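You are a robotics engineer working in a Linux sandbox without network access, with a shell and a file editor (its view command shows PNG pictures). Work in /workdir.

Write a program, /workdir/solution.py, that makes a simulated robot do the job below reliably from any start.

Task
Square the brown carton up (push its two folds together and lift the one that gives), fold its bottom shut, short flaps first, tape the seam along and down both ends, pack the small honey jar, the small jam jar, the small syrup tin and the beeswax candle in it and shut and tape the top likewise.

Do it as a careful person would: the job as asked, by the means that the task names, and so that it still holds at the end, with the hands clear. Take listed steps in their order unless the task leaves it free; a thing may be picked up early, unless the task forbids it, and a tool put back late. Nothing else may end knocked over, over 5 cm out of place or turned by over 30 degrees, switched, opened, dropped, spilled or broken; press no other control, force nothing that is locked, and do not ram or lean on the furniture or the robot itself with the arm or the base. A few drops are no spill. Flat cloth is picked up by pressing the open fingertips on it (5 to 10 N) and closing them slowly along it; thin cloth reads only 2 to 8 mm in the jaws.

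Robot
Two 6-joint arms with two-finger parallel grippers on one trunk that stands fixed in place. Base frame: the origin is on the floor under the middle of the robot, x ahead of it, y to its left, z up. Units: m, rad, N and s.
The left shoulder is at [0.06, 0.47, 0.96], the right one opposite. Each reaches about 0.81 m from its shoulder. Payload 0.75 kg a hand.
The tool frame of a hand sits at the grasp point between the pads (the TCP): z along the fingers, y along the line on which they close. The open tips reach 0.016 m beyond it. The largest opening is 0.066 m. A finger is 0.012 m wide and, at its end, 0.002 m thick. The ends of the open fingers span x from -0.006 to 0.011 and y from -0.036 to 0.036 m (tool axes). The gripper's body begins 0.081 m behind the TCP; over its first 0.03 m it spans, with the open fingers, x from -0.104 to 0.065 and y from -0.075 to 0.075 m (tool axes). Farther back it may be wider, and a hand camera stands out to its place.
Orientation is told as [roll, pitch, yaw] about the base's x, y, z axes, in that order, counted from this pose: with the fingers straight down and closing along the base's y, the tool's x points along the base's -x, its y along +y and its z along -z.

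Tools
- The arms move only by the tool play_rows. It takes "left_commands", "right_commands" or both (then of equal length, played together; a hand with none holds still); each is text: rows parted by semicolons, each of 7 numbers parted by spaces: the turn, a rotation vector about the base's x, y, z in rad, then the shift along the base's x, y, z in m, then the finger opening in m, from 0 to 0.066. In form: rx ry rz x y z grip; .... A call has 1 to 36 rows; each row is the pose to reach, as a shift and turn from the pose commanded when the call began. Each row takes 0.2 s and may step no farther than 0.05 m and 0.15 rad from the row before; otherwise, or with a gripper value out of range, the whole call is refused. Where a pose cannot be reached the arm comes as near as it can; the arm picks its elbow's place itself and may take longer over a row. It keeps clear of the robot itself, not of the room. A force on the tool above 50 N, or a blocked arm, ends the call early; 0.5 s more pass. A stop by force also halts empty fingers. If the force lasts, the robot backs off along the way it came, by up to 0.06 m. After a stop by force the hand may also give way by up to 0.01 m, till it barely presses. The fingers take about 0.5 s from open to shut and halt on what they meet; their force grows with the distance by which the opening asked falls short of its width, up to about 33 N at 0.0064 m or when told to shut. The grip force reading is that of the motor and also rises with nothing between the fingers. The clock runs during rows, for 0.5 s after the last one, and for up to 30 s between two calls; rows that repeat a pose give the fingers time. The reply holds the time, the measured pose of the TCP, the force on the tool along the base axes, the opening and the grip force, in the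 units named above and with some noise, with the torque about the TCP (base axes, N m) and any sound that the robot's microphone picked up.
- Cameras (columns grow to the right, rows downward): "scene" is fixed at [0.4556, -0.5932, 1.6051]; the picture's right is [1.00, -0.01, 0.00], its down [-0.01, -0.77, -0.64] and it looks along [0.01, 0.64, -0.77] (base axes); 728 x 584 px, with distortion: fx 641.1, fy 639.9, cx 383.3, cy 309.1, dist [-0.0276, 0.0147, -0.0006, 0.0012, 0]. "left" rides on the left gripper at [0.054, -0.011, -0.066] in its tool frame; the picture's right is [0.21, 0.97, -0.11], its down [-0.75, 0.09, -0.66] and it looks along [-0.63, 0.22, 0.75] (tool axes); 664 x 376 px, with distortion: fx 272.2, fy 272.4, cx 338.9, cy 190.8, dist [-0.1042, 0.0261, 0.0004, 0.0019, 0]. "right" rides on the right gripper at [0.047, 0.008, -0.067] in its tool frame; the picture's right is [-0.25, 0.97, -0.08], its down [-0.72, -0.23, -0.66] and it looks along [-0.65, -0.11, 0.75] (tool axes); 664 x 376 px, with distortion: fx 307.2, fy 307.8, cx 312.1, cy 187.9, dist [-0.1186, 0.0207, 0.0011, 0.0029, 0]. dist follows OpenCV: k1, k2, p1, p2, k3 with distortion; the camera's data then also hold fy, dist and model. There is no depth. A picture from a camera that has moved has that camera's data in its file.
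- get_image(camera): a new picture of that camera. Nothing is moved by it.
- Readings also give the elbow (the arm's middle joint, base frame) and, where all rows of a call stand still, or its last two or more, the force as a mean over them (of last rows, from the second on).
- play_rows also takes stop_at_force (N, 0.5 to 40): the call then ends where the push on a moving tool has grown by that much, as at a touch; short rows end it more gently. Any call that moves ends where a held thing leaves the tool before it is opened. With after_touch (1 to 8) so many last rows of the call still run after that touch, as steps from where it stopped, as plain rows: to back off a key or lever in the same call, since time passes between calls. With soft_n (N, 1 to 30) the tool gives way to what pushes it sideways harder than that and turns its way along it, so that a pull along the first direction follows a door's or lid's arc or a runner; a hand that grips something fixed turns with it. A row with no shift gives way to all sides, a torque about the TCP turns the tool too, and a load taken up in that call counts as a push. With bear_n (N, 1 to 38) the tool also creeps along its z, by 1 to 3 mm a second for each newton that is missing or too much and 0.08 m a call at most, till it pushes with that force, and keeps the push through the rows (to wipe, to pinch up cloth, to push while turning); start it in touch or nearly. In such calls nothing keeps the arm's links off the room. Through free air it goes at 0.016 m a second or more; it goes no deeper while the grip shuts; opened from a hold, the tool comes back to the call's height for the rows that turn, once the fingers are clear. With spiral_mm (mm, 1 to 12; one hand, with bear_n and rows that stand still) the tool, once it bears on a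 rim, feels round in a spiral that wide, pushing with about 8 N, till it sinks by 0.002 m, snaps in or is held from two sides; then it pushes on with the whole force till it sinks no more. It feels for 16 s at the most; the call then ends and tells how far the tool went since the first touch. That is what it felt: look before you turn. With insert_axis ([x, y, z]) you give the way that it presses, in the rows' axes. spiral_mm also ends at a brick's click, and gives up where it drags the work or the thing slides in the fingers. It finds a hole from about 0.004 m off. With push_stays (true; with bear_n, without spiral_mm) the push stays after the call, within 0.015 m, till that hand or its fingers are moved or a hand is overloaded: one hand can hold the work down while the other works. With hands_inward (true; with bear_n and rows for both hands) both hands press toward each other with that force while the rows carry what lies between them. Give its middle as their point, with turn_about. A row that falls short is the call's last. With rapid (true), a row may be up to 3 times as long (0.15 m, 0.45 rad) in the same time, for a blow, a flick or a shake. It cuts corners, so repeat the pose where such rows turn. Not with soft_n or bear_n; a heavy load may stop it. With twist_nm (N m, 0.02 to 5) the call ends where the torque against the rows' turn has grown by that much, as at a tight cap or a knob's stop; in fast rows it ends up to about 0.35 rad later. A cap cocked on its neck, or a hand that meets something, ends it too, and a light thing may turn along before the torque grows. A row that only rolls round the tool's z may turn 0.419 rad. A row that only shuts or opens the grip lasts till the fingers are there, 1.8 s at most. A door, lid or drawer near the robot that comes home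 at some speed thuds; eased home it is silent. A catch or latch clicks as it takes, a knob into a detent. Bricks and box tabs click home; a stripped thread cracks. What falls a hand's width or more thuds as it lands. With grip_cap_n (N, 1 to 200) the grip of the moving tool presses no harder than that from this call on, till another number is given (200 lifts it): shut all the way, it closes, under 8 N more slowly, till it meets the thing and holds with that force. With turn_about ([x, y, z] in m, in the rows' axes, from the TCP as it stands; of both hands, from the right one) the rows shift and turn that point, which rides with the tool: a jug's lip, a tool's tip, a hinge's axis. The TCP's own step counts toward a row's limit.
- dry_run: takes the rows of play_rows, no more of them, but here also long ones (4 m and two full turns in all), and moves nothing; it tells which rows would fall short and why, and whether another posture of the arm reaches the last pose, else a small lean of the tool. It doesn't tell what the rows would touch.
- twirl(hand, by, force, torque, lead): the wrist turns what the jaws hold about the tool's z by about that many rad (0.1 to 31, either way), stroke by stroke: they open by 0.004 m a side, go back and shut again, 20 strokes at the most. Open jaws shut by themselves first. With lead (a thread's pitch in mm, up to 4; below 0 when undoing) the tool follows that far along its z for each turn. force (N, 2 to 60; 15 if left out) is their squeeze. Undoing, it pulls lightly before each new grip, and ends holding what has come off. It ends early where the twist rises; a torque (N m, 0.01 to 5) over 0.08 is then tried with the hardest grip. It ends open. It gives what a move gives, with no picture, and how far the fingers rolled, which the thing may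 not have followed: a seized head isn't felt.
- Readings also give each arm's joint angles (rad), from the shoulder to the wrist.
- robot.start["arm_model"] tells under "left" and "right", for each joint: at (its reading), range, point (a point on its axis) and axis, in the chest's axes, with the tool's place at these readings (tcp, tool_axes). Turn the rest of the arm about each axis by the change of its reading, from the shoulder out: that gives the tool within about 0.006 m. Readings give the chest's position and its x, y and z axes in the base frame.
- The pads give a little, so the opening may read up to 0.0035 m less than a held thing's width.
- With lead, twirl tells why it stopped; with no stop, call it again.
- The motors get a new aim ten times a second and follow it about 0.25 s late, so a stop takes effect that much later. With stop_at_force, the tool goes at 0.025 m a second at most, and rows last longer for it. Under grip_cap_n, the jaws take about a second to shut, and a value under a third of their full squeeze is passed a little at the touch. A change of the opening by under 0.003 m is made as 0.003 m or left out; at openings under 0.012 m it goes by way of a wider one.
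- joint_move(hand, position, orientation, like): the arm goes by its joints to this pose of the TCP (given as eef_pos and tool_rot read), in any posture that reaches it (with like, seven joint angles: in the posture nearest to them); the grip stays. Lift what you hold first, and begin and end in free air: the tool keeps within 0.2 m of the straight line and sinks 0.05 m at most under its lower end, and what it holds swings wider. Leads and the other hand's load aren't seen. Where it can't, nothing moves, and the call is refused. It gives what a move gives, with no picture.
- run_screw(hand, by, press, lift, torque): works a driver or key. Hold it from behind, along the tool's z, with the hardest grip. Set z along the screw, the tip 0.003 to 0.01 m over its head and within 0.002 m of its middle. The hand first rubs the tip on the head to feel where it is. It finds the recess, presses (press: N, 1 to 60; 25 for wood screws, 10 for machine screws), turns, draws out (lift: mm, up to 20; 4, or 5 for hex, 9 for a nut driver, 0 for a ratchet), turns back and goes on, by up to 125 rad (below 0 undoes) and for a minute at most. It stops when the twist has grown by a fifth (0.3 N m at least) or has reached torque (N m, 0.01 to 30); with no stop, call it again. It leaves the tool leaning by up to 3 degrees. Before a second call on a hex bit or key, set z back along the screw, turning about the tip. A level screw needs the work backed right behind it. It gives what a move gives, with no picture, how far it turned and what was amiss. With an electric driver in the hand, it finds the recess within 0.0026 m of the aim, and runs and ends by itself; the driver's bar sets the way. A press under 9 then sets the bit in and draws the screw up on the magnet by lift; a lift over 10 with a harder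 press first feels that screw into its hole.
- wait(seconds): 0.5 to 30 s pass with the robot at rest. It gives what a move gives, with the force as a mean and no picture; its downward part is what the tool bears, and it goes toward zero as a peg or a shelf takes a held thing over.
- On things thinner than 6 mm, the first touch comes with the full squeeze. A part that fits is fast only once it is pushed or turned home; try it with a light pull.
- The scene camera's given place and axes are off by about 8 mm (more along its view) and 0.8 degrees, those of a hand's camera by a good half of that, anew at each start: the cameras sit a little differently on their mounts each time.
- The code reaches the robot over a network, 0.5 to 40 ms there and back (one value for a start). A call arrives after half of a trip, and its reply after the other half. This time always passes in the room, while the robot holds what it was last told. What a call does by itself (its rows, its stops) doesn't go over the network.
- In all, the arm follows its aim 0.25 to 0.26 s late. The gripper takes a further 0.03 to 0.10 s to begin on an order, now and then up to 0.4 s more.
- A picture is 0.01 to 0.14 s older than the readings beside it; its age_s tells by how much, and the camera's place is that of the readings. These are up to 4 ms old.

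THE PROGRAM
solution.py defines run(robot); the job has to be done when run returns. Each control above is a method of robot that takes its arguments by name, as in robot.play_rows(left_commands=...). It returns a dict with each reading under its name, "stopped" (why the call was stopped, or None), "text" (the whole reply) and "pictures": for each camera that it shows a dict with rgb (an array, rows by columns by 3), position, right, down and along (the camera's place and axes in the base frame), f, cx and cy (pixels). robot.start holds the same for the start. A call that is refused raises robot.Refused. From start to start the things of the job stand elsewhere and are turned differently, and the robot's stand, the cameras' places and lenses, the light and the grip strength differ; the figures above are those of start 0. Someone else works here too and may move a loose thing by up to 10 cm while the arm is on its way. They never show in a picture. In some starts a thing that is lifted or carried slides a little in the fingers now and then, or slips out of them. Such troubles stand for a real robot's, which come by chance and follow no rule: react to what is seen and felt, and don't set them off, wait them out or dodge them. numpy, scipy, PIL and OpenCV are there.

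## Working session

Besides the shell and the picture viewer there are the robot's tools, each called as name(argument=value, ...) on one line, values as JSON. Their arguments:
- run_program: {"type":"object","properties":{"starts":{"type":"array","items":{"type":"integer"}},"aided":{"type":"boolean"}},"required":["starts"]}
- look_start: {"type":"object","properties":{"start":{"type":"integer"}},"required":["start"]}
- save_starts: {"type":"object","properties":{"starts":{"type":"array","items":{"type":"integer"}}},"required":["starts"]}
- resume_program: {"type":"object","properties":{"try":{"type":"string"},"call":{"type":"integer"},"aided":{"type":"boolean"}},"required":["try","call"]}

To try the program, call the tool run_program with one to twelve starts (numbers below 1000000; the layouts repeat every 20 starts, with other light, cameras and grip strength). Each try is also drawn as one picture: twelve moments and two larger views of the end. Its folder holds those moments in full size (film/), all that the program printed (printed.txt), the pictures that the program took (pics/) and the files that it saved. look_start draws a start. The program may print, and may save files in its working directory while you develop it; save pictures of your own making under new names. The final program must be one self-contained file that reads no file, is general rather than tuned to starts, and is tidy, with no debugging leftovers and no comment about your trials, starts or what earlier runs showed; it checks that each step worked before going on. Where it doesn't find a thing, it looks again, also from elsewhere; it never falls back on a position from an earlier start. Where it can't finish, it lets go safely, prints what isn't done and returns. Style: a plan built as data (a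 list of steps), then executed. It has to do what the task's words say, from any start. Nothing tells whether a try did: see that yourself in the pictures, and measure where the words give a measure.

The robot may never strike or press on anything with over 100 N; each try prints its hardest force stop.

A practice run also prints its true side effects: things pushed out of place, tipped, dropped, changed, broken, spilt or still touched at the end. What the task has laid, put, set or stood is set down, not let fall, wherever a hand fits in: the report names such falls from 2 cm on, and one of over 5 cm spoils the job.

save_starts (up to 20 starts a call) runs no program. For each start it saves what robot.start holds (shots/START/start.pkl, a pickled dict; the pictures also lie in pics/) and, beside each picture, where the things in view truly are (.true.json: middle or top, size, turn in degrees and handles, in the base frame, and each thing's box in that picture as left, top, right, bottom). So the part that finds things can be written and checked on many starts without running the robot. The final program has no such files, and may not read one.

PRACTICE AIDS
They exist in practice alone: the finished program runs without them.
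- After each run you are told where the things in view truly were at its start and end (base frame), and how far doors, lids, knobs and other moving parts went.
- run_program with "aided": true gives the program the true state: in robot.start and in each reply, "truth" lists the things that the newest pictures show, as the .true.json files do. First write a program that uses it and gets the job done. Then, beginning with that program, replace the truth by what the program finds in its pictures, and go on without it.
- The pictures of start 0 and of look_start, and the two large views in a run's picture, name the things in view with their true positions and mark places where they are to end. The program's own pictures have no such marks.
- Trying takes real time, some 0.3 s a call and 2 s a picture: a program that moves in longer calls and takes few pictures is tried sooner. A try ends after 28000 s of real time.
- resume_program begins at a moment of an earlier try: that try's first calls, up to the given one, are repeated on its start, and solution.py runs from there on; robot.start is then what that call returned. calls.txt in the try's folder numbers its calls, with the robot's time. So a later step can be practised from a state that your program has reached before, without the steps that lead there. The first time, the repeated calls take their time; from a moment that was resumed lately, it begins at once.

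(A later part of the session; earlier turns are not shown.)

```bash
cd /workdir/dev; cat p6_work.py
```

```text
# ---------------------------------------------------------------- the worker

# Places from which the left hand looks (x, y, z, azimuth, tilt, roll); the right hand's are their mirror images.
HIGH_LOOKS = ((0.26, 0.33, 1.03, 0, 0, 0), (0.40, 0.30, 1.03, 0, 0, 0), (0.53, 0.32, 1.04, 0, 5, 0), (0.54, 0.50, 1.04, 0, 10, 0),
              (0.42, 0.56, 1.03, 0, 0, 0), (0.30, 0.44, 1.03, 20, 10, 0), (0.25, 0.57, 1.05, 20, 0, 0))
LOW_LOOKS = ((0.27, 0.07, 0.95, 10, 45, 135), (0.40, 0.18, 0.94, -50, 30, 90), (0.53, 0.15, 0.94, -90, 30, 90),
             (0.47, 0.19, 0.93, -130, 60, -90), (0.33, 0.17, 0.93, -90, 60, -90), (0.41, 0.07, 0.93, -90, 45, -135),
             (0.39, -0.02, 0.94, -30, 15, -90))
REST = (0.28, 0.44, 1.03, 0, 0, 0)


def mirrored(arm, x, y, z, azimuth, tilt, roll):
    return Pose((x, y * arm.side, z), aim(azimuth * arm.side, tilt, roll * arm.side))


def backed(pose, distance):
    return pose + pose.R[:, 2] * -distance


def variants(*options):
    """All combinations of the options, those that stray least from each one's first value coming first."""
    picks = sorted(itertools.product(*(range(len(values)) for values in options)), key=norm)
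    return [tuple(values[i] for values, i in zip(options, pick)) for pick in picks]


def opening_for(width):
    return min(width + 0.022, OPEN)


class Worker(Body):
    """The robot together with what it knows of the table."""

    def __init__(self, robot):
        super().__init__(robot)
        self.cameras = {arm: Camera(arm.name, arm) for arm in self.arms}
        self.cameras["scene"] = Camera("scene")
        self.items, self.gun, self.leaflet = make_things()
        self.flat = Thing("flat carton", [], [Part((0.274, 0.41), 0, 0.013, 0, -0.085)])
        self.carton = None
        self.table = Solid(Pose((0.6, 0, TABLE_GUESS - 0.4)), (0.4, 0.8, 0.4))
        self.level, self.spots = TABLE_GUESS, None
        self.held, self.attempt = {}, 0

    def other(self, arm):
        return self.right if arm is self.left else self.left

    def look(self, *eyes):
        cameras = [self.cameras[eye] for eye in eyes if eye in self.cameras]
        return [View(camera, self.robot.get_image(camera=camera.name)["pictures"][camera.name]) for camera in cameras]

    def obstacles(self, *but):
        things = (*self.items, self.gun, self.leaflet, self.flat, self.carton)
        return ([STAND] + [self.table] * (self.table not in but)
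                + [solid for thing in things if thing and thing not in but for solid in thing.solids()])

    def take(self, reply):
        super().take(reply)
        for arm in self.emptied():
            raise Trouble(f"the {self.held[arm][0].name} has left the fingers")

    def emptied(self):
        """The hands that have lost what they held."""
        return [arm for arm, (_, _, width) in self.held.items() if arm.width < width / 2]

    def way_to(self, arm, pose, opening):
        other = self.other(arm)
        solids = self.obstacles() + [Balls(arm_balls(other, other.q, other.width))]
        task = arm, arm.joints(pose, arm.q_sent), arm.width if arm in self.held else opening, solids
        return route(*task) or route(*task, 0.01, [*ring(0.04, 0.03, count=4), *ring(0.06, 0.2, count=4)])

    def travel(self, arm, pose, opening=None):
        """Brings one hand to the pose through free air."""
        opening = arm.grip if opening is None else opening
        way = self.way_to(arm, pose, opening)
        if way is None:
            raise Trouble(f"the {arm.name} hand finds no free way")
        path = [opening] * 2 * (opening < arm.grip) + [(arm.place(q), opening) for q in way]
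        pace = 0.55 if arm in self.held else 1
        self.go({arm: path + path[-1:]}, by_joints=True, step=0.045 * pace, turn=0.14 * pace)
        if arm.adrift:
            self.swing(arm, pose, arm.q_sent)

    def look_at(self, arm, target, distance, azimuth, pitch):
        """Brings the hand's camera to see the target between the open fingertips, and takes a picture."""
        solids = self.obstacles()
        for steeper, more in itertools.product((0, 10, 20, 30), (0, 15, -15, 30, -30)):
            turned = aim(azimuth + more * arm.side, 62 - pitch - steeper)
            pose = Pose(target, turned) @ Pose(vec(0.47, 0, -0.88) * (distance - 0.095))
            if ease(arm, pose) > 0.05 and gap(arm_balls(arm, arm.joints(pose), OPEN), solids) > 0.02 and self.way_to(arm, pose, OPEN):
                self.travel(arm, pose, OPEN); note('easiest', 'look', steeper, more)
                break
        else: note('easiest', 'look', 'none')
        return self.look(arm)

    def survey(self):
        """Looks the table over, calibrates arms and cameras on the flat carton and finds everything."""
        elsewhere = self.attempt * vec(-0.015, 0.02, 0.01, -6, 0, 0)
        for arm in self.arms:
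            self.swing(arm, mirrored(arm, *HIGH_LOOKS[0]))
        views, self.flat.place = [], None
        for number, place in enumerate(HIGH_LOOKS + elsewhere):
            self.go({arm: [(mirrored(arm, *place), OPEN)] * 2 for arm in self.arms}, by_joints=True, step=0.045, turn=0.14)
            views += self.look(*self.arms, *["scene"] * (number % 3 == 0))
        votes = Votes(views, self.level)
        locate(self.leaflet, votes, votes.grid[..., 0] > 0.5)
        for arm in self.arms:
            for place in (*LOW_LOOKS + elsewhere, REST):
                pose = mirrored(arm, *place)
                if ease(arm, pose) > 0 and gap(hand_balls(pose, OPEN), self.obstacles()) > 0.04:
                    self.travel(arm, pose)
                    views += self.look(arm)
        for camera in self.cameras.values():
            learn_cast(camera, [view for view in views if view.camera is camera])
        edges = self.find_flat(views, 600, list(self.cameras.values()))
        if not any(len(points) >= 55 and not view.camera.arm for view, (points, _, _) in zip(views, edges)):
            self.cameras.pop("scene", None)
            views = [view for view in views if view.camera.arm]
        self.level = self.flat.place[2]
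        votes = Votes(views, self.level)
        self.table, self.spots = find_table(votes, self.flat.frame)
        self.find([self.leaflet], votes)
        votes = Votes(views, self.level, self.leaflet.solids())
        if not (self.find([self.gun], votes) and self.find(self.items, votes)):
            raise Trouble("not all things are to be seen")

    def find_flat(self, views, least, cameras=()):
        """Places the flat carton by at least so many points on its outline, and returns those of each view."""
        score, place = rough_flat(views)
        if score < 0.15:
            raise Trouble("the flat carton is not to be seen")
        place[2] = self.level
        edges, misses = fit_flat(views, place, cameras); note("flat %.2f %d %.2f" % (score, len(misses), np.median(np.abs(misses))))
        if len(misses) < least or np.median(np.abs(misses)) > 0.4 + 0.3 * (not cameras):
            raise Trouble("the pictures disagree about the flat carton")
        self.flat.place = place
        return edges

    def find(self, things, votes):
        """Places the things so that together they fit the pictures best; tells whether all are to be seen."""
        free = (votes.clear_of(self.obstacles(self.table, self.flat, *things), 0.015)
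                & (self.table.distance(votes.grid - Z * 0.1) < 0))

        def share_out(order):
            allowed, total, shares = free, 0, {}
            for thing in order:
                shares[thing] = allowed
                score, place = votes.search(thing, allowed)
                allowed = allowed & (np.linalg.norm(votes.grid - place[:3], axis=-1) > 0.038)
                total += score
            return total, shares

        _, shares = max(map(share_out, itertools.permutations(things)), key=lambda result: result[0])
        return all([locate(thing, votes, allowed) for thing, allowed in shares.items()])

    def find_again(self, thing, views, radius):
        """Looks for the thing round where it was last known."""
        reach = radius + max(np.abs(points[:, :2]).max() for _, _, points in thing.probes)
        screens = self.leaflet.solids() + (self.carton.solids() if self.carton else [])
        return self.find([thing], Votes(views, self.level, screens, thing.place[:2] - reach, thing.place[:2] + reach))

    # ------------------------------------------------------------ planning moves

    def sweep(self, arm, path, near=RELAXED):
        """How much slack the joints keep along the path, and the balls that the arm sweeps."""
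        pose, q, opening, slack, balls = None, None, arm.grip, 1.0, []
        for point in path:
            end, opening = point if isinstance(point, tuple) else (point, opening) if isinstance(point, Pose) else (pose, point)
            count = 1 + int(pose is not None and max(norm(end.p - pose.p) / 0.025, norm(logr(end.R @ pose.R.T)) / 0.2))
            for share in np.arange(1, count + 1) / count:
                between = pose.blend(end, share) if pose else end
                last, q = q, arm.joints(between, near)
                slack = min(slack, ease(arm, between, near), 1 - np.abs(q - last).max() if pose else 1)
                balls.append(arm_balls(arm, q, opening))
            if slack < 0:
                break
            pose = end
        return slack, np.vstack(balls)

    def easiest(self, arm, make, choices, solids=(), near=RELAXED):
        """Of the choices, the one for which the arm follows make(*choice) best; of equally good ones, the first."""
        def cost(choice):
            slack, balls = self.sweep(arm, make(*choice), near)
            nearest = gap(balls[balls[:, 3] > 0.017], solids)
            if slack < 0.02 or nearest < -0.004:
                return math.inf
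            return self.toll(balls) + 8 * max(0, 0.2 - slack) + 100 * max(0, 0.01 - nearest)

        total, choice = min(((cost(choice) + number / len(choices) / 2, choice) for number, choice in enumerate(choices)), default=(math.inf, None))
        if total == math.inf:
            raise Trouble(f"the {arm.name} hand finds no way to do it")
        note("easiest", make.__name__, choice, "%.1f" % total)
        return choice

    def in_the_way(self, balls):
        return [thing for thing in (*self.items, self.gun) if gap(balls, thing.solids()) < 0.008]

    def toll(self, balls):
        """What it costs to have these balls swept: things to move first, and nearness to what stays."""
        nearest = gap(balls, [STAND] + self.leaflet.solids())
        if nearest < 0.003:
            return math.inf
        return max(0, 0.02 - nearest) * 100 + sum(3 if thing is self.gun else 0.1 for thing in self.in_the_way(balls))

    # ------------------------------------------------------------ picking and placing

    def stance_cost(self, arm, pose, opening, solids):
        """How awkward it is to bring the hand to this pose along its fingers."""
        slack = min(ease(arm, pose), ease(arm, backed(pose, 0.08)))
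        if slack < 0.05:
            return math.inf
        balls = np.vstack([arm_balls(arm, arm.joints(backed(pose, back)), opening) for back in (0, 0.02, 0.05)])
        nearest = gap(balls, solids)
        if nearest < -0.002:
            return math.inf
        return max(0, 0.012 - nearest) * 80 + max(0, 0.4 - slack) + max(0, arm.strain(arm.joints(pose)) - 7.5) * 0.5

    def grasps(self, thing):
        """The ways to take the thing where it stands, the best first: (cost, arm, grip, width)."""
        solids = self.obstacles(thing, self.table)
        ways = [(cost + self.stance_cost(arm, thing.frame @ grip, opening_for(width), solids), arm, grip, width)
                for arm in self.arms for grip, width, cost in thing.grips()]
        return sorted((way for way in ways if way[0] < math.inf), key=lambda way: way[0])

    def pick(self, thing, choose):
        """Takes the thing in the way that choose() gives as (arm, grip, width, ...), having looked at it once more."""
        for _ in range(6):
            choice = choose()
            arm, grip, width = choice[:3]
            opening, expected = opening_for(width), thing.frame @ grip
            self.travel(arm, next(expected @ vantage for vantage in thing.vantages if ease(arm, expected @ vantage) > 0.04), opening)
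            if not self.find_again(thing, self.look(arm, "scene"), 0.08):
                self.seek(thing, arm)
                continue
            grip = min((grip for grip, _, _ in thing.grips()), key=lambda grip: norm((thing.frame @ grip).R - expected.R))
            pose = thing.frame @ grip
            if norm(pose.p - expected.p) > 0.025 or self.stance_cost(arm, pose, opening, self.obstacles(thing, self.table)) == math.inf:
                continue
            self.travel(arm, backed(pose, 0.05))
            self.settle({arm: backed(pose, 0.05)}, 0.003, 1)
            self.go({arm: [backed(arm.goal, -0.05)] * 2 + [0.0] * 4}, step=0.015)
            if abs(arm.width - width + 0.001) < 0.007:
                break
            self.go({arm: [opening] * 3 + [backed(pose, 0.08)]}, step=0.015)
        else:
            raise Trouble(f"the fingers do not get hold of the {thing.name}")
        hand = thing.frame.inv() @ arm.pose
        askew = 0 if thing.is_round else (heading(hand.R[:, 1]) + 45) % 90 - 45
        closing = hand.R[:, 1]
        held = Pose(hand.p + closing * (closing @ (grip.p - hand.p)), spin(Z, -askew) @ hand.R).inv()
        self.held[arm], thing.home, thing.place = (thing, held, width), pose @ held, None
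        arm.bulk, arm.load = carried(thing.balls, held), (thing.weight, TIP @ held @ thing.balls[:, :3].mean(axis=0))
        self.heave(arm)
        return choice

    def heave(self, arm):
        """Lifts the hand a little. A stretched arm may be too weak to set its shoulder going; jogs of the forearm then help it in."""
        for _ in range(8):
            q = arm.q - vec(0, 0.045, 0, 0, 0, 0)
            self.play({arm: [(q, arm.grip)] * 2})
            if arm.q[1] - q[1] < 0.03 or arm.strain(q) < 8:
                return
            self.play({arm: [(q - vec(0, 0, jog, 0, 0, 0), arm.grip) for jog in (0.07, 0.14, 0, 0.14, 0, 0.14, 0, 0.14, 0)]})
            self.play({arm: [(arm.q + vec(0, 0, 1.5, 0, -0.5, 0) * (q[1] + 0.045 - arm.q[1]), arm.grip)]})

    def put(self, arm, frame):
        """Lowers the held thing from above the frame till it stands, and lets go of it."""
        thing, held, width = self.held[arm]
        above = frame @ held.inv() + Z * 0.018
        self.go({arm: [above] * 2}, step=0.012)
        self.settle({arm: above}, 0.003, 1)
        self.go({arm: [arm.pressing(arm.goal + Z * -0.018, Z * -(thing.weight + 2))] * 2}, step=0.005)
        standing = arm.pose @ held; note("put", thing.name, ints((standing.p - frame.p) * 1000))
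        if standing.p[2] > frame.p[2] + 0.025:
            raise Trouble(f"something is under the {thing.name}")
        thing.place = np.r_[standing.p[:2], frame.p[2], rad(heading(standing.R[:, 0]))]
        self.empty(arm)
        self.go({arm: [(arm.pose, min(width + 0.01, OPEN))] * 3 + [arm.pose + Z * 0.05]}, step=0.012)

    def empty(self, arm):
        del self.held[arm]
        arm.bulk, arm.load = arm.bulk[:0], (0.0, np.zeros(3))

    def seek(self, thing, arm):
        """Looks for a thing that has left its place, from more and more places."""
        views = self.look("scene")
        for count, place in enumerate(sorted(HIGH_LOOKS, key=lambda place: norm(mirrored(arm, *place).p - thing.place[:3]))):
            self.travel(arm, mirrored(arm, *place), OPEN)
            views += self.look(arm)
            if count and self.find_again(thing, views, 0.06 + 0.04 * count):
                return
        raise Trouble(f"the {thing.name} is not to be seen")

    def parking(self, thing, wanted):
        """A grasp, and a frame on the table that leaves the wanted balls free."""
        solids = self.obstacles(thing, self.table)
        grasps = self.grasps(thing)[:8]
        turns = (0, 15, -15, 30, -30, 45, -45) if thing is self.gun else (0, 30, -30, 60, -60, 90, -90)
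        options = []
        for turn in turns:
            R = spin(Z, turn) @ thing.frame.R
            points = self.spots[:, None] + thing.balls[:, :3] @ R.T
            room, spare = (np.min([solid.distance(points.reshape(-1, 3)).reshape(points.shape[:2]) - thing.balls[:, 3] for solid in group], axis=(0, 2))
                           for group in (solids, [Balls(wanted[wanted[:, 2] - wanted[:, 3] < self.level + 0.1])]))
            way = np.linalg.norm(self.spots - thing.place[:3], axis=1)
            costs = way + abs(turn) / 1000 + 5 * (0.04 - room).clip(0) + 3 * (0.04 - spare).clip(0)
            options += [(costs[i], Pose(self.spots[i], R)) for i in np.flatnonzero((room > 0.015) & (spare > 0.022))]
        for _, frame in sorted(options, key=lambda option: option[0]):
            for _, arm, grip, width in grasps:
                pose = frame @ grip
                if norm((pose.p - arm.shoulder)[:2]) < 0.62 and self.stance_cost(arm, pose, opening_for(width), solids) < 0.3:
                    return arm, grip, width, frame
        raise Trouble(f"there is no room to set the {thing.name} aside")

    def set_aside(self, thing, wanted):
        arm, _, _, frame = self.pick(thing, lambda: self.parking(thing, wanted))
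        self.set_down(arm, frame)

    def set_down(self, arm, frame):
        self.travel(arm, frame @ self.held[arm][1].inv() + Z * 0.025)
        self.put(arm, frame)
```

```bash
cd /workdir/dev; cat p0_core.py
```

```text
import collections
import contextlib
import copy
import heapq
import itertools
import math
from functools import partial

import cv2
import numpy as np
from scipy.optimize import least_squares
from scipy.spatial.transform import Rotation

X, Y, Z = np.eye(3)
DOWN = np.diag([-1.0, 1.0, -1.0])
HANDS = ("left", "right")
rad, deg = math.radians, math.degrees


class Trouble(Exception):
    """A step did not do what it should."""


# ---------------------------------------------------------------- geometry

def vec(*values):
    return np.array(values, float)


def norm(v):
    return float(np.linalg.norm(v))


def unit(v):
    return np.asarray(v, float) / norm(v)


def wrap(angle):
    return (angle + np.pi) % (2 * np.pi) - np.pi


def rotv(v):
    return cv2.Rodrigues(np.asarray(v, float))[0]


def logr(turn):
    return Rotation.from_matrix(turn).as_rotvec()


def spin(axis, degrees):
    return rotv(axis * rad(degrees))


def heading(v):
    return deg(math.atan2(v[1], v[0]))


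def aim(azimuth, tilt, roll=0.0):
    """Tool axes: fingers tilted from straight down toward the azimuth, rolled about themselves."""
    return spin(Z, azimuth) @ spin(-Y, tilt) @ DOWN @ spin(Z, roll)


class Pose:
    """A rigid frame."""

    def __init__(self, p=(0, 0, 0), R=np.eye(3)):
        self.p, self.R = np.array(p, float), R

    def __matmul__(self, other):
        if isinstance(other, Pose):
            return Pose(self.p + self.R @ other.p, self.R @ other.R)
        return self.p + np.asarray(other, float) @ self.R.T

    def __add__(self, shift):
        return Pose(self.p + shift, self.R)

    def inv(self):
        return Pose(-self.p @ self.R, self.R.T)

    def blend(self, other, share):
        return Pose(self.p + share * (other.p - self.p), rotv(share * logr(other.R @ self.R.T)) @ self.R)


# ---------------------------------------------------------------- arms

UPPER_ARM, FOREARM, WRIST_TO_TCP, CRANK = 0.30585, 0.3, 0.1998, 0.19595
JOINT_LOW = vec(-3.0, -1.75, 0.33, -3.0, -1.80, -3.02)
JOINT_HIGH = vec(3.0, 1.20, 3.05, 3.0, 2.17, 3.02)
JOINT_PACE = vec(0.07, 0.07, 0.08, 0.11, 0.11, 0.13)
JOINT_SWEEP = vec(0.6, 0.6, 0.45, 0.2, 0.22, 0.12)
RELAXED = vec(0, 0, 1.6, 0, 1.2, 0)
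JOINT_SAG = vec(0, 0.041, 0.025, 0.08, 0.03, 0)
JOINT_DRAG = vec(0.003, 0.007, 0.009, 0.0027, 0.0045, 0.0036)
JOINT_DRAG_BY_LEVER = vec(0, 0.023, 0, 0, 0, 0)
JOINT_STIFFNESS = vec(200, 265, 227, 30, 60, 20)
LEAST_BEND = 0.16
OPEN = 0.066
TIP = Pose((0.0025, 0, 0.016))


class Arm:
    """One arm. Its poses are those of the point between the fingertips, as they truly lie."""

    def __init__(self, name, start):
        self.name = name
        self.side = 1 if name == "left" else -1
        self.shoulder = vec(0.06, 0.47 * self.side, 0.96)
        self.errors = np.zeros(12)
        self.load = (0.0, np.zeros(3))
        self.bulk = np.zeros((0, 4))
        self.read(start)
        self.hold_here()
        self.grip = min(self.width, OPEN) if start[name + "_gripper_force"] < 4 else 0.0

    def read(self, reply):
        name = self.name
        self.reading = Pose(reply[name + "_eef_pos"],
                            Rotation.from_euler("xyz", reply[name + "_tool_rot"]).as_matrix() @ DOWN)
        near = np.array(reply[name + "_joint angles"])[[0, 1, 3, 4, 5, 6]]
        near[[0, 3, 5]] *= -self.side
        self.q = self.solve(self.reading, near) if abs(near[4]) > 0.3 and near[2] > 0.6 else near
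        self.force = np.array(reply[name + "_contact_force"])
        self.width = reply[name + "_grip_width"]

    def hold_here(self):
        """After a stop the robot holds the arm by an aim of its own, which is only roughly known till the next swing."""
        self.q_sent, self.lead, self.adrift = self.q, np.zeros(6), True
        self.sent = self.command(self.q)

    def levers(self, q, point):
        """The arm of a weight at this point of the tool about each joint."""
        height = (self.chain(q) @ point)[2]
        return np.array([height - (self.chain(q + d) @ point)[2] for d in np.eye(6) * 1e-5]) / 1e-5

    def command(self, q):
        """Takes q as the next aim; returns the pose to ask for, ahead of the joints' friction and sag."""
        self.lead = np.clip(self.lead + (q - self.q_sent) / 0.0015, -1, 1)
        self.q_sent = q
        own = self.levers(q, vec(0, 0, -0.11))
        sag = JOINT_SAG * own + self.load[0] * self.levers(q, self.load[1]) / JOINT_STIFFNESS
        return self.chain(q - sag + self.lead * (JOINT_DRAG + JOINT_DRAG_BY_LEVER * np.abs(own)))

    def chain(self, q):
        """The TCP as the motors would read it at these joint angles."""
        waist = rotv(Z * q[0])
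        forearm = waist @ rotv(Y * (q[1] + q[2]))
        R = forearm @ rotv(Z * q[3]) @ rotv(Y * q[4]) @ rotv(Z * q[5])
        upper = waist @ vec(math.sin(q[1] + CRANK), 0, math.cos(q[1] + CRANK))
        return Pose(self.shoulder + upper * UPPER_ARM + forearm[:, 2] * FOREARM + R[:, 2] * WRIST_TO_TCP, R)

    def solve(self, tcp, near):
        wrist = tcp.p - tcp.R[:, 2] * WRIST_TO_TCP - self.shoulder
        d = min(max(norm(wrist), 0.05), UPPER_ARM + FOREARM - 1e-5)
        waist = math.atan2(wrist[1], wrist[0])
        lift = (math.atan2(norm(wrist[:2]), wrist[2]) - CRANK
                - math.acos((UPPER_ARM ** 2 + d * d - FOREARM ** 2) / (2 * UPPER_ARM * d)))
        elbow = CRANK + math.acos((d * d - UPPER_ARM ** 2 - FOREARM ** 2) / (2 * UPPER_ARM * FOREARM))
        M = (rotv(Z * waist) @ rotv(Y * (lift + elbow))).T @ tcp.R
        twist, bend = math.atan2(M[1, 2], M[0, 2]), math.acos(min(1.0, max(-1.0, M[2, 2])))
        roll = math.atan2(M[2, 1], -M[2, 0])
        if near[4] < 0:
            twist, bend, roll = wrap(twist + np.pi), -bend, wrap(roll + np.pi)
        return vec(waist, lift, elbow, twist, bend, roll)

    def place(self, q, errors=None):
        """The true fingertip pose at these joint readings."""
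        e = self.errors if errors is None else errors
        return self.chain(q + e[:6]) @ Pose(R=rotv(e[6:9])) @ TIP + e[9:12]

    def joints(self, pose, near=RELAXED):
        e = self.errors
        return self.solve((pose + -e[9:12]) @ TIP.inv() @ Pose(R=rotv(-e[6:9])), near) - e[:6]

    def pressing(self, pose, force, point=(0, 0, 0)):
        """The aim that makes the soft joints push with this force where the tool's point is stopped at the pose."""
        q = self.joints(pose, self.q_sent)
        torque = np.array([(self.place(q + d) @ point - self.place(q) @ point) @ force for d in np.eye(6) * 1e-5]) / 1e-5
        return self.place(q + torque / JOINT_STIFFNESS)

    def strain(self, q):
        """The torque that the arm's weight and its load put on the shoulder."""
        return 6.05 * math.sin(q[1] + 0.165) + 3.43 * math.sin(q[1] + q[2]) + self.load[0] * self.levers(q, self.load[1])[1]

    @property
    def pose(self):
        return self.place(self.q)

    @property
    def goal(self):
        return self.place(self.q_sent)

    @property
    def has_card(self):
        return 0.001 < self.width < 0.006


class Body:
    """Both arms, moved through lists of waypoints: poses, openings, or (pose, opening) pairs."""

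    heard = ""

    def __init__(self, robot):
        self.robot = robot
        self.left, self.right = (Arm(name, robot.start) for name in HANDS)
        self.arms = (self.left, self.right)
        self.reply = robot.start

    def go(self, paths, step=0.03, turn=0.12, by_joints=False):
        """Plays the paths in step with each other."""
        rows = {arm: [] for arm in paths}
        now = {arm: (arm.goal, arm.q_sent, arm.grip) for arm in paths}
        for i in range(max(map(len, paths.values()))):
            ends = {}
            for arm, path in paths.items():
                point = path[min(i, len(path) - 1)]
                if not isinstance(point, tuple):
                    point = (point, now[arm][2]) if isinstance(point, Pose) else (now[arm][0], point)
                ends[arm] = point
            count = max(math.ceil(max(norm(end.p - now[arm][0].p) / step,
                                      norm(logr(end.R @ now[arm][0].R.T)) / turn, 1) - 1e-3)
                        for arm, (end, _) in ends.items())
            for _ in range(8):
                legs = {arm: self.leg(arm, *now[arm][:2], ends[arm][0], count, by_joints) for arm in paths}
                haste = max(self.haste(arm, [now[arm][1]] + leg) for arm, leg in legs.items())
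                if haste <= 1:
                    break
                count = math.ceil(count * min(haste, 1.6))
            else:
                raise Trouble("a path passes a posture that the wrist cannot follow")
            for arm, leg in legs.items():
                rows[arm] += [(q, ends[arm][1]) for q in leg]
                now[arm] = (ends[arm][0], leg[-1], ends[arm][1])
        self.play(rows)

    @staticmethod
    def leg(arm, start, q, end, count, by_joints):
        leg = []
        last = arm.joints(end, q) if by_joints else None
        for i in range(1, count + 1):
            if by_joints:
                leg.append(q + (last - q) * i / count)
            else:
                leg.append(arm.joints(start.blend(end, i / count), leg[-1] if leg else q))
            if (np.any(leg[-1] < np.minimum(JOINT_LOW, q - 1e-3)) or np.any(leg[-1] > np.maximum(JOINT_HIGH, q + 1e-3))
                    or abs(leg[-1][4]) < min(LEAST_BEND, abs(q[4]) - 1e-3)):
                raise Trouble(f"the {arm.name} arm does not reach {end.p.round(3)} (joints {leg[-1].round(2)})")
        return leg

    @staticmethod
    def haste(arm, leg):
        """The largest step of a leg, as a share of what one row may take."""
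        poses = [arm.chain(q) for q in leg]
        return max([np.abs(np.diff(leg, axis=0) / (2 * JOINT_PACE)).max()]
                   + [max(norm(b.p - a.p) / 0.047, norm(logr(b.R @ a.R.T)) / 0.143) for a, b in zip(poses, poses[1:])])

    def play(self, rows):
        arms = list(rows)
        table = [[(arm.sent, arm.grip) for arm in arms]]
        for row in zip(*rows.values()):
            last, new = table[-1], [(arm.command(q), grip) for arm, (q, grip) in zip(arms, row)]
            parts = max(math.ceil(max(norm(b.p - a.p) / 0.049, norm(logr(b.R @ a.R.T)) / 0.147, 1))
                        for (a, _), (b, _) in zip(last, new))
            table += [[(a.blend(b, (i + 1) / parts), grip) for (a, _), (b, grip) in zip(last, new)] for i in range(parts)]
        for first in range(1, len(table), 36):
            commands = {}
            for arm, path in zip(arms, zip(*table[first:first + 36])):
                commands[arm.name + "_commands"] = "; ".join(
                    " ".join(f"{n:.5f}" for n in (*logr(pose.R @ arm.sent.R.T), *(pose.p - arm.sent.p), grip))
                    for pose, grip in path)
                arm.sent, arm.grip = path[-1]
            self.take(self.robot.play_rows(**commands))

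    def swing(self, arm, pose, near=RELAXED):
        """Goes by the joints, also into another posture of the wrist."""
        q = arm.joints(pose, near)
        arm.sent, arm.adrift = arm.command(q), False
        like = np.insert(q * vec(-arm.side, 1, 1, -arm.side, 1, -arm.side), 2, 0)
        self.take(self.robot.joint_move(hand=arm.name, position=arm.sent.p.tolist(), like=like.tolist(),
                                        orientation=Rotation.from_matrix(arm.sent.R @ DOWN).as_euler("xyz").tolist()))

    def take(self, reply):
        self.reply = reply
        self.heard += "".join(line for line in reply["text"].splitlines() if line.startswith("heard"))
        for arm in self.arms:
            arm.read(reply)
        if reply["stopped"]:
            for arm in self.arms:
                arm.hold_here()
            raise Trouble(f"the move was {reply['stopped']}")

    def settle(self, targets, tolerance=0.002, tries=3):
        """Trims the commands till the soft arms truly stand at their targets."""
        for _ in range(tries):
            paths = {}
            for arm, target in targets.items():
                shift, turn = target.p - arm.pose.p, logr(target.R @ arm.pose.R.T)
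                if norm(shift) > 0.04:
                    raise Trouble(f"the {arm.name} hand is held up")
                if norm(shift) > tolerance or norm(turn) > 12 * tolerance:
                    paths[arm] = [Pose(arm.goal.p + 0.9 * shift, rotv(0.8 * turn) @ arm.goal.R)]
            if not paths:
                return
            self.go(paths)
```

```bash
cd /workdir; ls runs | tail -14; for s in 506 507 513; do echo == $s; cat runs/104_start$s/notes.txt | grep -v easiest | cut -c1-170 | head -70; done
```

```text
103_start412
103_start419
104_start500
104_start503
104_start504
104_start506
104_start507
104_start508
104_start510
104_start513
104_start515
104_start516
104_start517
104_start518
== 506
flat 0.43 1859 0.16
(3,-1,-1) (70,119) True ta0.89/0(2,-1,0) ho0.96/0(0,0) ja0.92/0(1,0) sy1.13/0(0,0,1) ca1.33/0(0,-1)
MARK survey call 58 t=66.5
again 2 True ja0.94/0(0,0)
picked jam jar right w0.051 score 0.94 30.9
TEXT 65 stopped in row 5 (right hand): the held thing left the tool; the commanded pose is now the measured one
TROUBLE square the carton up [1554, 1578, 1437, 1440, 1200, 233, 271, 2207, 1178] the move was stopped in row 5 (right hand): the held thing left the tool; the commanded 
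again 3 True ja0.95/0(-1,-1)
flat 0.41 387 0.18
again 2 True ja0.96/0(0,0)
picked jam jar right w0.050 score 0.96 31.1
TEXT 100 stopped in row 7 (right hand): the held thing left the tool; the commanded pose is now the measured one
TROUBLE square the carton up [1554, 1578, 1437, 1440, 1200, 233, 271, 2207, 1178] the move was stopped in row 7 (right hand): the held thing left the tool; the commanded 
again 3 True ja0.90/0(-1,0)
flat 0.41 391 0.17
again 2 True ja0.97/0(-1,0)
picked jam jar right w0.051 score 0.97 31.0
put jam jar (-3,-1,1)
again 2 True sy1.20/0(-1,0,3)
picked syrup tin left w0.036 score 1.20 31.3
put syrup tin (-2,1,0)
MARK parked call 149 t=187.3
down L(-1,126,1) e(-1,-1,-1) F(-7,3,6) R(0,-268,24) e(0,0,-2) F(-8,-4,4) lw=2
down L(0,126,1) e(0,-1,-1) F(1,0,-2) R(0,-268,25) e(0,0,-3) F(-1,0,-5) lw=2
touch L(0,121,2) e(0,-1,-2) F(-4,2,2) R(1,-261,25) e(1,0,-3) F(-10,-5,3) lw=2
touch L(0,122,1) e(0,0,-2) F(-3,2,-1) R(1,-261,26) e(1,0,-2) F(0,-1,2) lw=2
touch L(1,121,3) e(2,4,-2) F(-3,6,-2) R(1,-261,26) e(3,-6,-3) F(-9,-10,4) lw=2
touch L(3,120,5) e(13,25,-8) F(-4,28,1) R(3,-261,26) e(18,-37,-12) F(1,-28,4) lw=2
crack L(2,119,7) e(11,24,-7) F(-5,27,-1) R(10,-258,83) e(28,-47,-10) F(0,-29,-3) lw=2
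span 0.4090 given 0.0001
touch L(0,121,4) e(3,6,-3) F(9,2,-4) R(-1,-260,26) e(3,-9,-4) F(2,-4,4) lw=2
down L(-1,124,4) e(-1,-3,0) F(5,-5,-4) R(-2,-268,24) e(-2,0,-4) F(10,4,-5) lw=2
TROUBLE square the carton up [1559] the fold does not give
TEXT 163 heard: thud
flat 0.27 143 0.43
again 2 False sy0.56/0(0,1,2)
again 3 True sy0.67/0(-25,-1,8)
again 2 False sy0.63/0(-25,-1,8)
again 3 True sy0.69/0(-27,-2,5)
again 2 False sy0.63/0(-27,-2,5)
again 3 True sy0.71/0(-31,-3,-2)
again 2 False sy0.60/0(-31,-3,-2)
again 3 True sy0.70/0(-28,-2,3)
again 2 False sy0.64/0(-28,-2,3)
again 3 True sy0.69/0(-27,-2,6)
again 2 False sy0.63/0(-27,-2,6)
again 3 True sy0.72/0(-31,-3,-4)
TROUBLE square the carton up [1554, 1578, 1436, 2250] the fingers do not get hold of the syrup tin
flat 0.26 118 0.43
again 2 False sy0.63/0(-31,-3,-4)
again 3 True sy0.67/0(-28,-1,3)
again 2 False sy0.63/0(-28,-1,3)
again 3 True sy0.69/0(-26,-2,7)
again 2 False sy0.64/0(-26,-2,7)
again 3 True sy0.72/0(-29,-2,1)
again 2 False sy0.63/0(-29,-2,1)
again 3 True sy0.70/0(-28,-3,2)
again 2 False sy0.66/0(-28,-3,2)
again 3 True sy0.67/0(-29,-2,0)
again 2 False sy0.63/0(-29,-2,0)
again 3 True sy0.73/0(-27,-2,6)
TROUBLE square the carton up [1554, 1578, 1436, 2250] the fingers do not get hold of the syrup tin
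== 507
flat 0.43 1634 0.17
(-7,-1,-1) (70,120) True ta0.93/0(0,0,0) ho0.89/0(2,0) ja0.93/0(1,-1) sy1.06/0(1,1,-3) ca1.13/0(-1,0)
MARK survey call 58 t=64.8
again 2 True ho0.91/0(1,0)
picked honey jar left w0.051 score 0.91 32.7
put honey jar (-2,1,0)
again 2 True ja0.93/0(1,-1)
picked jam jar left w0.051 score 0.93 33.2
put jam jar (-1,1,0)
MARK parked call 79 t=109.6
down L(0,126,2) e(0,-1,1) F(-12,5,9) R(-3,-269,25) e(-3,-1,-2) F(1,-1,3) lw=2
down L(0,126,2) e(0,-1,1) F(-12,4,9) R(-3,-268,26) e(-3,0,-4) F(5,3,-6) lw=2
touch L(2,124,2) e(2,2,2) F(-11,6,8) R(0,-261,29) e(0,0,-2) F(-3,-4,2) lw=2
touch L(2,124,2) e(2,2,3) F(-11,6,9) R(1,-260,30) e(1,1,0) F(-3,-4,4) lw=2
touch L(3,122,2) e(5,6,2) F(-3,6,6) R(-1,-259,28) e(0,-1,-1) F(-6,-9,5) lw=2
touch L(4,122,2) e(16,32,-5) F(-8,25,7) R(3,-259,30) e(6,-17,-7) F(-1,-24,2) lw=2
TEXT 88 stopped in row 2 (left hand): the force on the tool passed its limit at 50 N (the readings are from after the stop); the commanded pose is now the measured one
TROUBLE square the carton up [1559, 1534, 1521, 233, 271, 2207, 1178] the move was stopped in row 2 (left hand): the force on the tool passed its limit at 50 N 
flat 0.38 323 0.22
MARK parked call 113 t=148.3
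down L(1,127,2) e(1,0,2) F(-13,6,10) R(-7,-271,25) e(-7,-3,-5) F(-5,-4,3) lw=2
down L(1,127,2) e(1,0,3) F(-15,7,13) R(-7,-270,29) e(-7,-2,-4) F(1,0,-6) lw=2
touch L(2,127,2) e(2,5,4) F(-14,9,13) R(0,-261,33) e(0,0,-1) F(-5,-5,4) lw=2
touch L(3,126,2) e(3,4,6) F(-17,11,16) R(0,-260,31) e(0,1,-1) F(-4,-4,5) lw=2
touch L(4,124,2) e(6,8,5) F(-13,11,14) R(-1,-256,31) e(-1,1,-1) F(-5,-3,3) lw=2
touch L(-13,85,3) e(1,1,0) F(-8,3,4) R(-3,-237,41) e(1,1,-1) F(-1,-1,-3) lw=2
TROUBLE square the carton up [1559] a hand has missed its fold
flat 0.37 304 0.22
MARK parked call 144 t=185.5
down L(0,125,2) e(0,-2,0) F(-9,3,4) R(-4,-270,24) e(-4,-2,-2) F(-2,-2,4) lw=2
down L(0,125,2) e(0,-2,-1) F(-6,2,2) R(-5,-270,24) e(-5,-2,-4) F(1,2,-6) lw=2
touch L(1,121,2) e(1,-1,0) F(-8,4,4) R(-1,-261,27) e(-1,0,-2) F(-1,-1,-5) lw=2
touch L(1,121,2) e(1,-1,-1) F(-9,4,6) R(0,-261,28) e(0,1,0) F(-2,-3,4) lw=2
touch L(1,121,2) e(3,4,-2) F(-10,7,6) R(0,-260,26) e(1,-2,-2) F(-6,-7,3) lw=2
touch L(3,123,2) e(18,38,-11) F(-7,30,5) R(3,-257,28) e(7,-18,-8) F(-2,-29,4) lw=3
crack L(3,122,2) e(18,37,-11) F(-7,29,3) R(3,-244,92) e(9,-16,-2) F(-3,-28,4) lw=25
span 0.4076 given 0.0077
lift L(3,123,2) e(6,10,-3) F(10,3,-3) R(1,-187,160) e(3,-2,3) F(-1,-4,-3) lw=56
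erect L(2,124,2) e(2,-1,1) F(6,-1,6) R(5,-76,190) e(5,-1,11) F(-4,-11,9) lw=101
give way L(0,270,115) e(0,0,-5) F(-1,0,-6) R(4,-73,189) e(4,2,11) F(-1,-4,8) lw=100
overbend L(0,270,116) e(0,0,-4) F(0,-1,-7) R(-1,-99,229) e(-1,0,-2) F(7,8,-1) lw=68
fit 0.76
track moved4 (1,1,0) yaw0 sh-24/-24 fl(-1,1,0,-1)/(0,0,0,0)
MARK square_up call 162 t=220.0
pinch 0.0024 R(152,-73,40) e(-2,3,0) F(1,0,1) lw=67
stand_up:1647 L(-105,137,147) e(3,-1,3) F(6,-7,0) R(83,-63,106) e(1,0,-3) F(-15,-11,-6) lw=73
    (2,0,0) yaw0 sh-15/-16
fit 0.70
track moved3 (-1,0,0) yaw0 sh-15/-16 fl(1,0,0,1)/(0,0,0,0)
MARK stand_up call 168 t=236.7
fold_first:1724 L(34,127,112) e(2,2,0) F(-9,8,-1) R(90,-42,106) e(2,-1,-3) F(-15,-12,-6) lb=3 lw=86
    (-1,-4,0) yaw0 sh0/-3
fold_first:1727 L(35,94,106) e(6,5,2) F(-7,10,1) R(91,-40,106) e(5,-3,-4) F(-15,-14,-8) lb=27 lw=91
    (-2,1,0) yaw0 sh0/1
fold_first:1727 L(28,62,46) e(1,-2,5) F(1,-2,7) R(90,-42,106) e(2,-2,-3) F(-10,-6,-3) lb=99 lw=91
    (0,5,0) yaw-0 sh0/1
fold_first:1727 L(0,91,27) e(-4,-16,18) F(-7,-1,9) R(87,-42,106) e(-4,5,-2) F(-14,-5,-4) kt=2 lb=130 lw=87
    (1,-5,0) yaw2 sh0/-3
fold_first:1727 L(-2,95,23) e(-7,-19,20) F(1,-12,14) R(85,-40,106) e(-6,7,-2) F(-13,-3,-5) kt=3 lb=134 lw=87
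    (2,-9,0) yaw3 sh0/-3
fold_first:1728 L(29,68,96) e(1,1,-1) F(0,-1,-6) R(87,-37,106) e(-1,4,-3) F(2,2,2) lb=93 lw=88
    (0,-7,0) yaw0 sh0/-2
fit 0.76
track moved7 (0,0,0) yaw0 sh-2/-2 fl(-1,74,0,0)/(0,74,0,0)
MARK fold_first call 181 t=260.3
MARK across call 181 t=260.3
pinch 0.0025 L(88,86,108) e(1,-2,0) F(-11,6,0) lb=74 lw=88
fold_long:1758 L(91,88,108) e(3,0,0) F(-8,4,1) R(16,-65,41) e(3,-1,3) F(10,8,3) lb=74 lw=92 rb=97
    (1,1,0) yaw3 sh-2/2
fold_long:1759 L(63,85,105) e(-1,-2,2) F(10,-7,1) R(15,-65,41) e(2,0,3) F(9,7,1) kb=17 ft=3 lb=75 lw=88 rb=98
== 513
flat 0.45 1483 0.15
(-4,2,-1) (67,120) True ta0.89/0(0,0,0) ho0.94/0(0,-1) ja0.81/0(-1,0) sy0.95/0(-1,0,1) ca1.20/0(-1,0)
MARK survey call 58 t=64.7
again 2 True ho1.02/0(0,0)
picked honey jar right w0.051 score 1.02 33.0
put honey jar (1,-1,5)
again 2 True ca1.33/0(-1,0)
picked candle left w0.043 score 1.33 32.8
put candle (1,0,0)
MARK parked call 79 t=113.9
down L(-1,127,1) e(-1,0,0) F(-14,3,9) R(-6,-268,27) e(0,0,0) F(-5,-6,5) lw=2
down L(-1,127,1) e(-1,0,0) F(-18,4,10) R(-5,-267,28) e(0,2,0) F(-1,-1,0) lw=2
touch L(-1,126,1) e(-1,4,0) F(-15,8,12) R(-6,-262,27) e(0,-1,0) F(-6,-7,4) lw=2
touch L(-1,126,1) e(-1,4,0) F(-21,8,13) R(-5,-262,28) e(1,0,0) F(-1,-3,1) lw=2
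touch L(-1,122,1) e(1,7,-1) F(-11,7,6) R(-5,-260,28) e(1,-2,-2) F(-2,-7,2) lw=2
touch L(-1,122,1) e(9,36,-6) F(-4,24,6) R(-2,-259,30) e(4,-16,-9) F(-2,-27,-2) lw=2
crack L(-2,121,1) e(8,34,-7) F(-5,24,4) R(-3,-247,88) e(5,-16,-9) F(-5,-29,3) lw=23
span 0.4085 given 0.0071
lift L(1,123,1) e(4,11,-2) F(5,7,-3) R(-5,-187,162) e(3,-2,3) F(-6,-12,3) lw=55
erect L(2,130,1) e(2,5,0) F(0,6,0) R(-5,-77,191) e(1,-1,13) F(-7,-16,9) lw=95
give way L(0,269,118) e(0,-1,-2) F(-3,0,-4) R(-5,-75,191) e(1,1,13) F(-4,-10,9) lw=95
overbend L(0,270,119) e(0,0,-1) F(-3,-1,-6) R(-5,-100,227) e(1,0,-4) F(8,11,0) lw=64
fit 0.78
track moved6 (1,0,0) yaw-1 sh-31/-31 fl(-2,-1,2,1)/(0,0,1,0)
MARK square_up call 97 t=148.5
pinch 0.0025 R(145,-84,42) e(-4,1,-1) F(-6,0,0) lw=61
stand_up:1647 L(-79,199,143) e(0,0,-1) F(7,-7,4) R(79,-70,107) e(1,-1,-2) F(-17,-11,-6) lw=70
    (0,0,0) yaw0 sh-20/-19
fit 0.62
track moved2 (0,0,0) yaw-1 sh-18/-19 fl(2,4,0,-4)/(-2,0,1,0)
MARK stand_up call 103 t=164.9
fold_first:1724 L(33,128,110) e(1,3,-3) F(-9,8,0) R(86,-43,107) e(1,-2,-2) F(-10,-9,-4) lb=6 lw=81
    (-1,-10,0) yaw-1 sh0/-9
fold_first:1727 L(36,97,104) e(7,7,1) F(-9,12,1) R(88,-44,105) e(6,-7,-5) F(-17,-18,-8) lb=24 lw=89
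    (-1,4,0) yaw-1 sh0/-0
fold_first:1727 L(29,62,57) e(3,-2,15) F(3,-2,12) R(89,-48,103) e(5,-7,-7) F(-1,-3,1) lb=87 lw=88
    (-1,6,0) yaw-1 sh0/-2
fold_first:1727 L(-2,93,21) e(-5,-15,12) F(-7,-2,6) R(87,-47,103) e(0,0,-5) F(15,11,12) kt=2 lb=144 lw=86
    (-1,2,0) yaw0 sh0/-4
fold_first:1727 L(-3,94,20) e(-8,-20,16) F(1,-15,12) R(87,-47,103) e(0,0,-5) F(3,4,6) kt=5 lb=144 lw=86
    (-2,-1,0) yaw2 sh0/-4
fold_first:1728 L(27,68,94) e(-1,1,-3) F(-1,-1,-6) R(84,-41,105) e(0,0,-4) F(-14,-11,-6) lb=130 lw=87
    (2,-4,0) yaw0 sh0/-3
fit 0.75
track moved5 (-1,0,0) yaw-0 sh-2/-2 fl(0,97,-1,-1)/(0,98,-1,0)
MARK fold_first call 116 t=189.1
MARK across call 116 t=189.1
pinch 0.0025 L(86,86,105) e(-1,-1,-3) F(-11,8,0) lb=98 lw=88
fold_long:1758 L(92,93,105) e(6,5,-3) F(-7,8,4) R(19,-66,43) e(5,-1,6) F(13,9,3) kt=-2 ft=5 lb=81 lw=89 rb=96
    (-2,-7,0) yaw2 sh-2/-1
fold_long:1759 L(67,91,102) e(3,4,0) F(12,-3,-1) R(17,-66,42) e(3,-2,4) F(9,6,2) kb=21 ft=6 lb=81 lw=88 rb=97
    (2,-5,0) yaw1 sh-2/-2
fold_long:1761 L(65,88,105) e(1,1,2) F(7,-2,-1) R(8,53,54) e(-1,6,16) F(9,19,8) kb=20 ft=6 lb=86 lw=88 rb=97
    (4,-4,0) yaw2 sh-2/-2
fold_long:1762 L(52,88,95) e(2,1,1) F(12,-4,0) R(8,52,53) e(0,4,14) F(8,15,6) kb=37 ft=7 lb=87 lw=88 rb=95
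    (4,-3,0) yaw1 sh-2/-2
fold_long:1761 L(54,90,96) e(4,3,1) F(8,-2,0) R(14,-52,44) e(1,0,4) F(0,-1,10) kb=37 ft=3 lb=87 lw=88 rb=94
    (0,-4,0) yaw-0 sh-2/-2
fold_long:1762 L(51,93,90) e(9,6,4) F(6,3,7) R(11,-50,39) e(-2,2,-1) F(-2,1,4) kb=43 ft=2 lb=86 lw=88 rb=98
    (-2,-6,0) yaw-1 sh-2/-2
fold_long:1764 L(33,88,69) e(2,1,3) F(3,-1,7) R(-13,-79,149) e(0,0,0) F(2,1,-5) kb=71 ft=3 lb=88 lw=88 rb=89
    (1,-1,0) yaw-1 sh-2/-2
fold_long:1768 L(32,88,64) e(0,1,-3) F(3,-2,2) R(46,-24,66) e(2,4,10) F(12,7,15) kb=75 ft=3 lb=88 lw=88 rb=89
    (2,-1,0) yaw-0 sh-2/-2
fold_long:1769 L(7,140,78) e(0,0,-2) F(7,-6,-5) R(43,-23,64) e(-1,5,8) F(0,1,7) kb=78 ft=3 lb=88 lw=88 rb=90
    (4,-2,0) yaw-1 sh-2/-2
fold_long:1770 L(7,140,78) e(0,0,-2) F(7,-6,-5) R(40,-23,55) e(3,20,47) F(16,16,34) kb=90 kt=-3 ft=3 lb=90 lw=88 rb=90
    (6,-2,0) yaw-1 sh-2/-2
fold_long:1774 L(-58,3,107) e(-9,-4,-1) F(-11,13,-1) R(41,-23,55) e(5,20,47) F(17,15,32) kb=90 kt=-2 fb=32 ft=6 lb=90 lw=88 rb=90
    (5,-1,0) yaw-1 sh-2/-2
```

```bash
cd /workdir; ls runs/104_start506 runs/104_start506/film; grep -n -E "^(15[5-9]|16[0-6]) " runs/104_start506/trace.txt | cut -c1-260; echo; grep -n -E "^(8[4-9]|9[0-2]) " runs/104_start507/trace.txt | cut -c1-260; head -3 runs/104_start507/trace.txt | cut -c1-200
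```

```text
runs/104_start506:
calls.txt
film
film.png
looks.pkl
marks.pkl
notes.txt
pics
printed.txt
solution.py
trace.txt
truth.pkl

runs/104_start506/film:
00_0s.png
01_21s.png
02_95s.png
03_123s.png
04_176s.png
05_219s.png
06_267s.png
07_295s.png
08_324s.png
09_333s.png
10_351s.png
11_369s.png

L 1 (260,330,1030) (0,-1,0) q(-60,-37,199,0,152,-60) (0,0,0,0,0,0) F(6,-5,4) w0.0660/0
R 1 (365,-199,1000) (0,0,0) q(72,19,148,0,149,72) (0,0,0,0,0,0) F(4,4,3) w0.0660/0
L 2 (260,330,1030) (0,-1,0) q(-60,-37,199,0,152,-60) (0,0,0,0,0,0) F(6,-5,4) w0.0660/0
```

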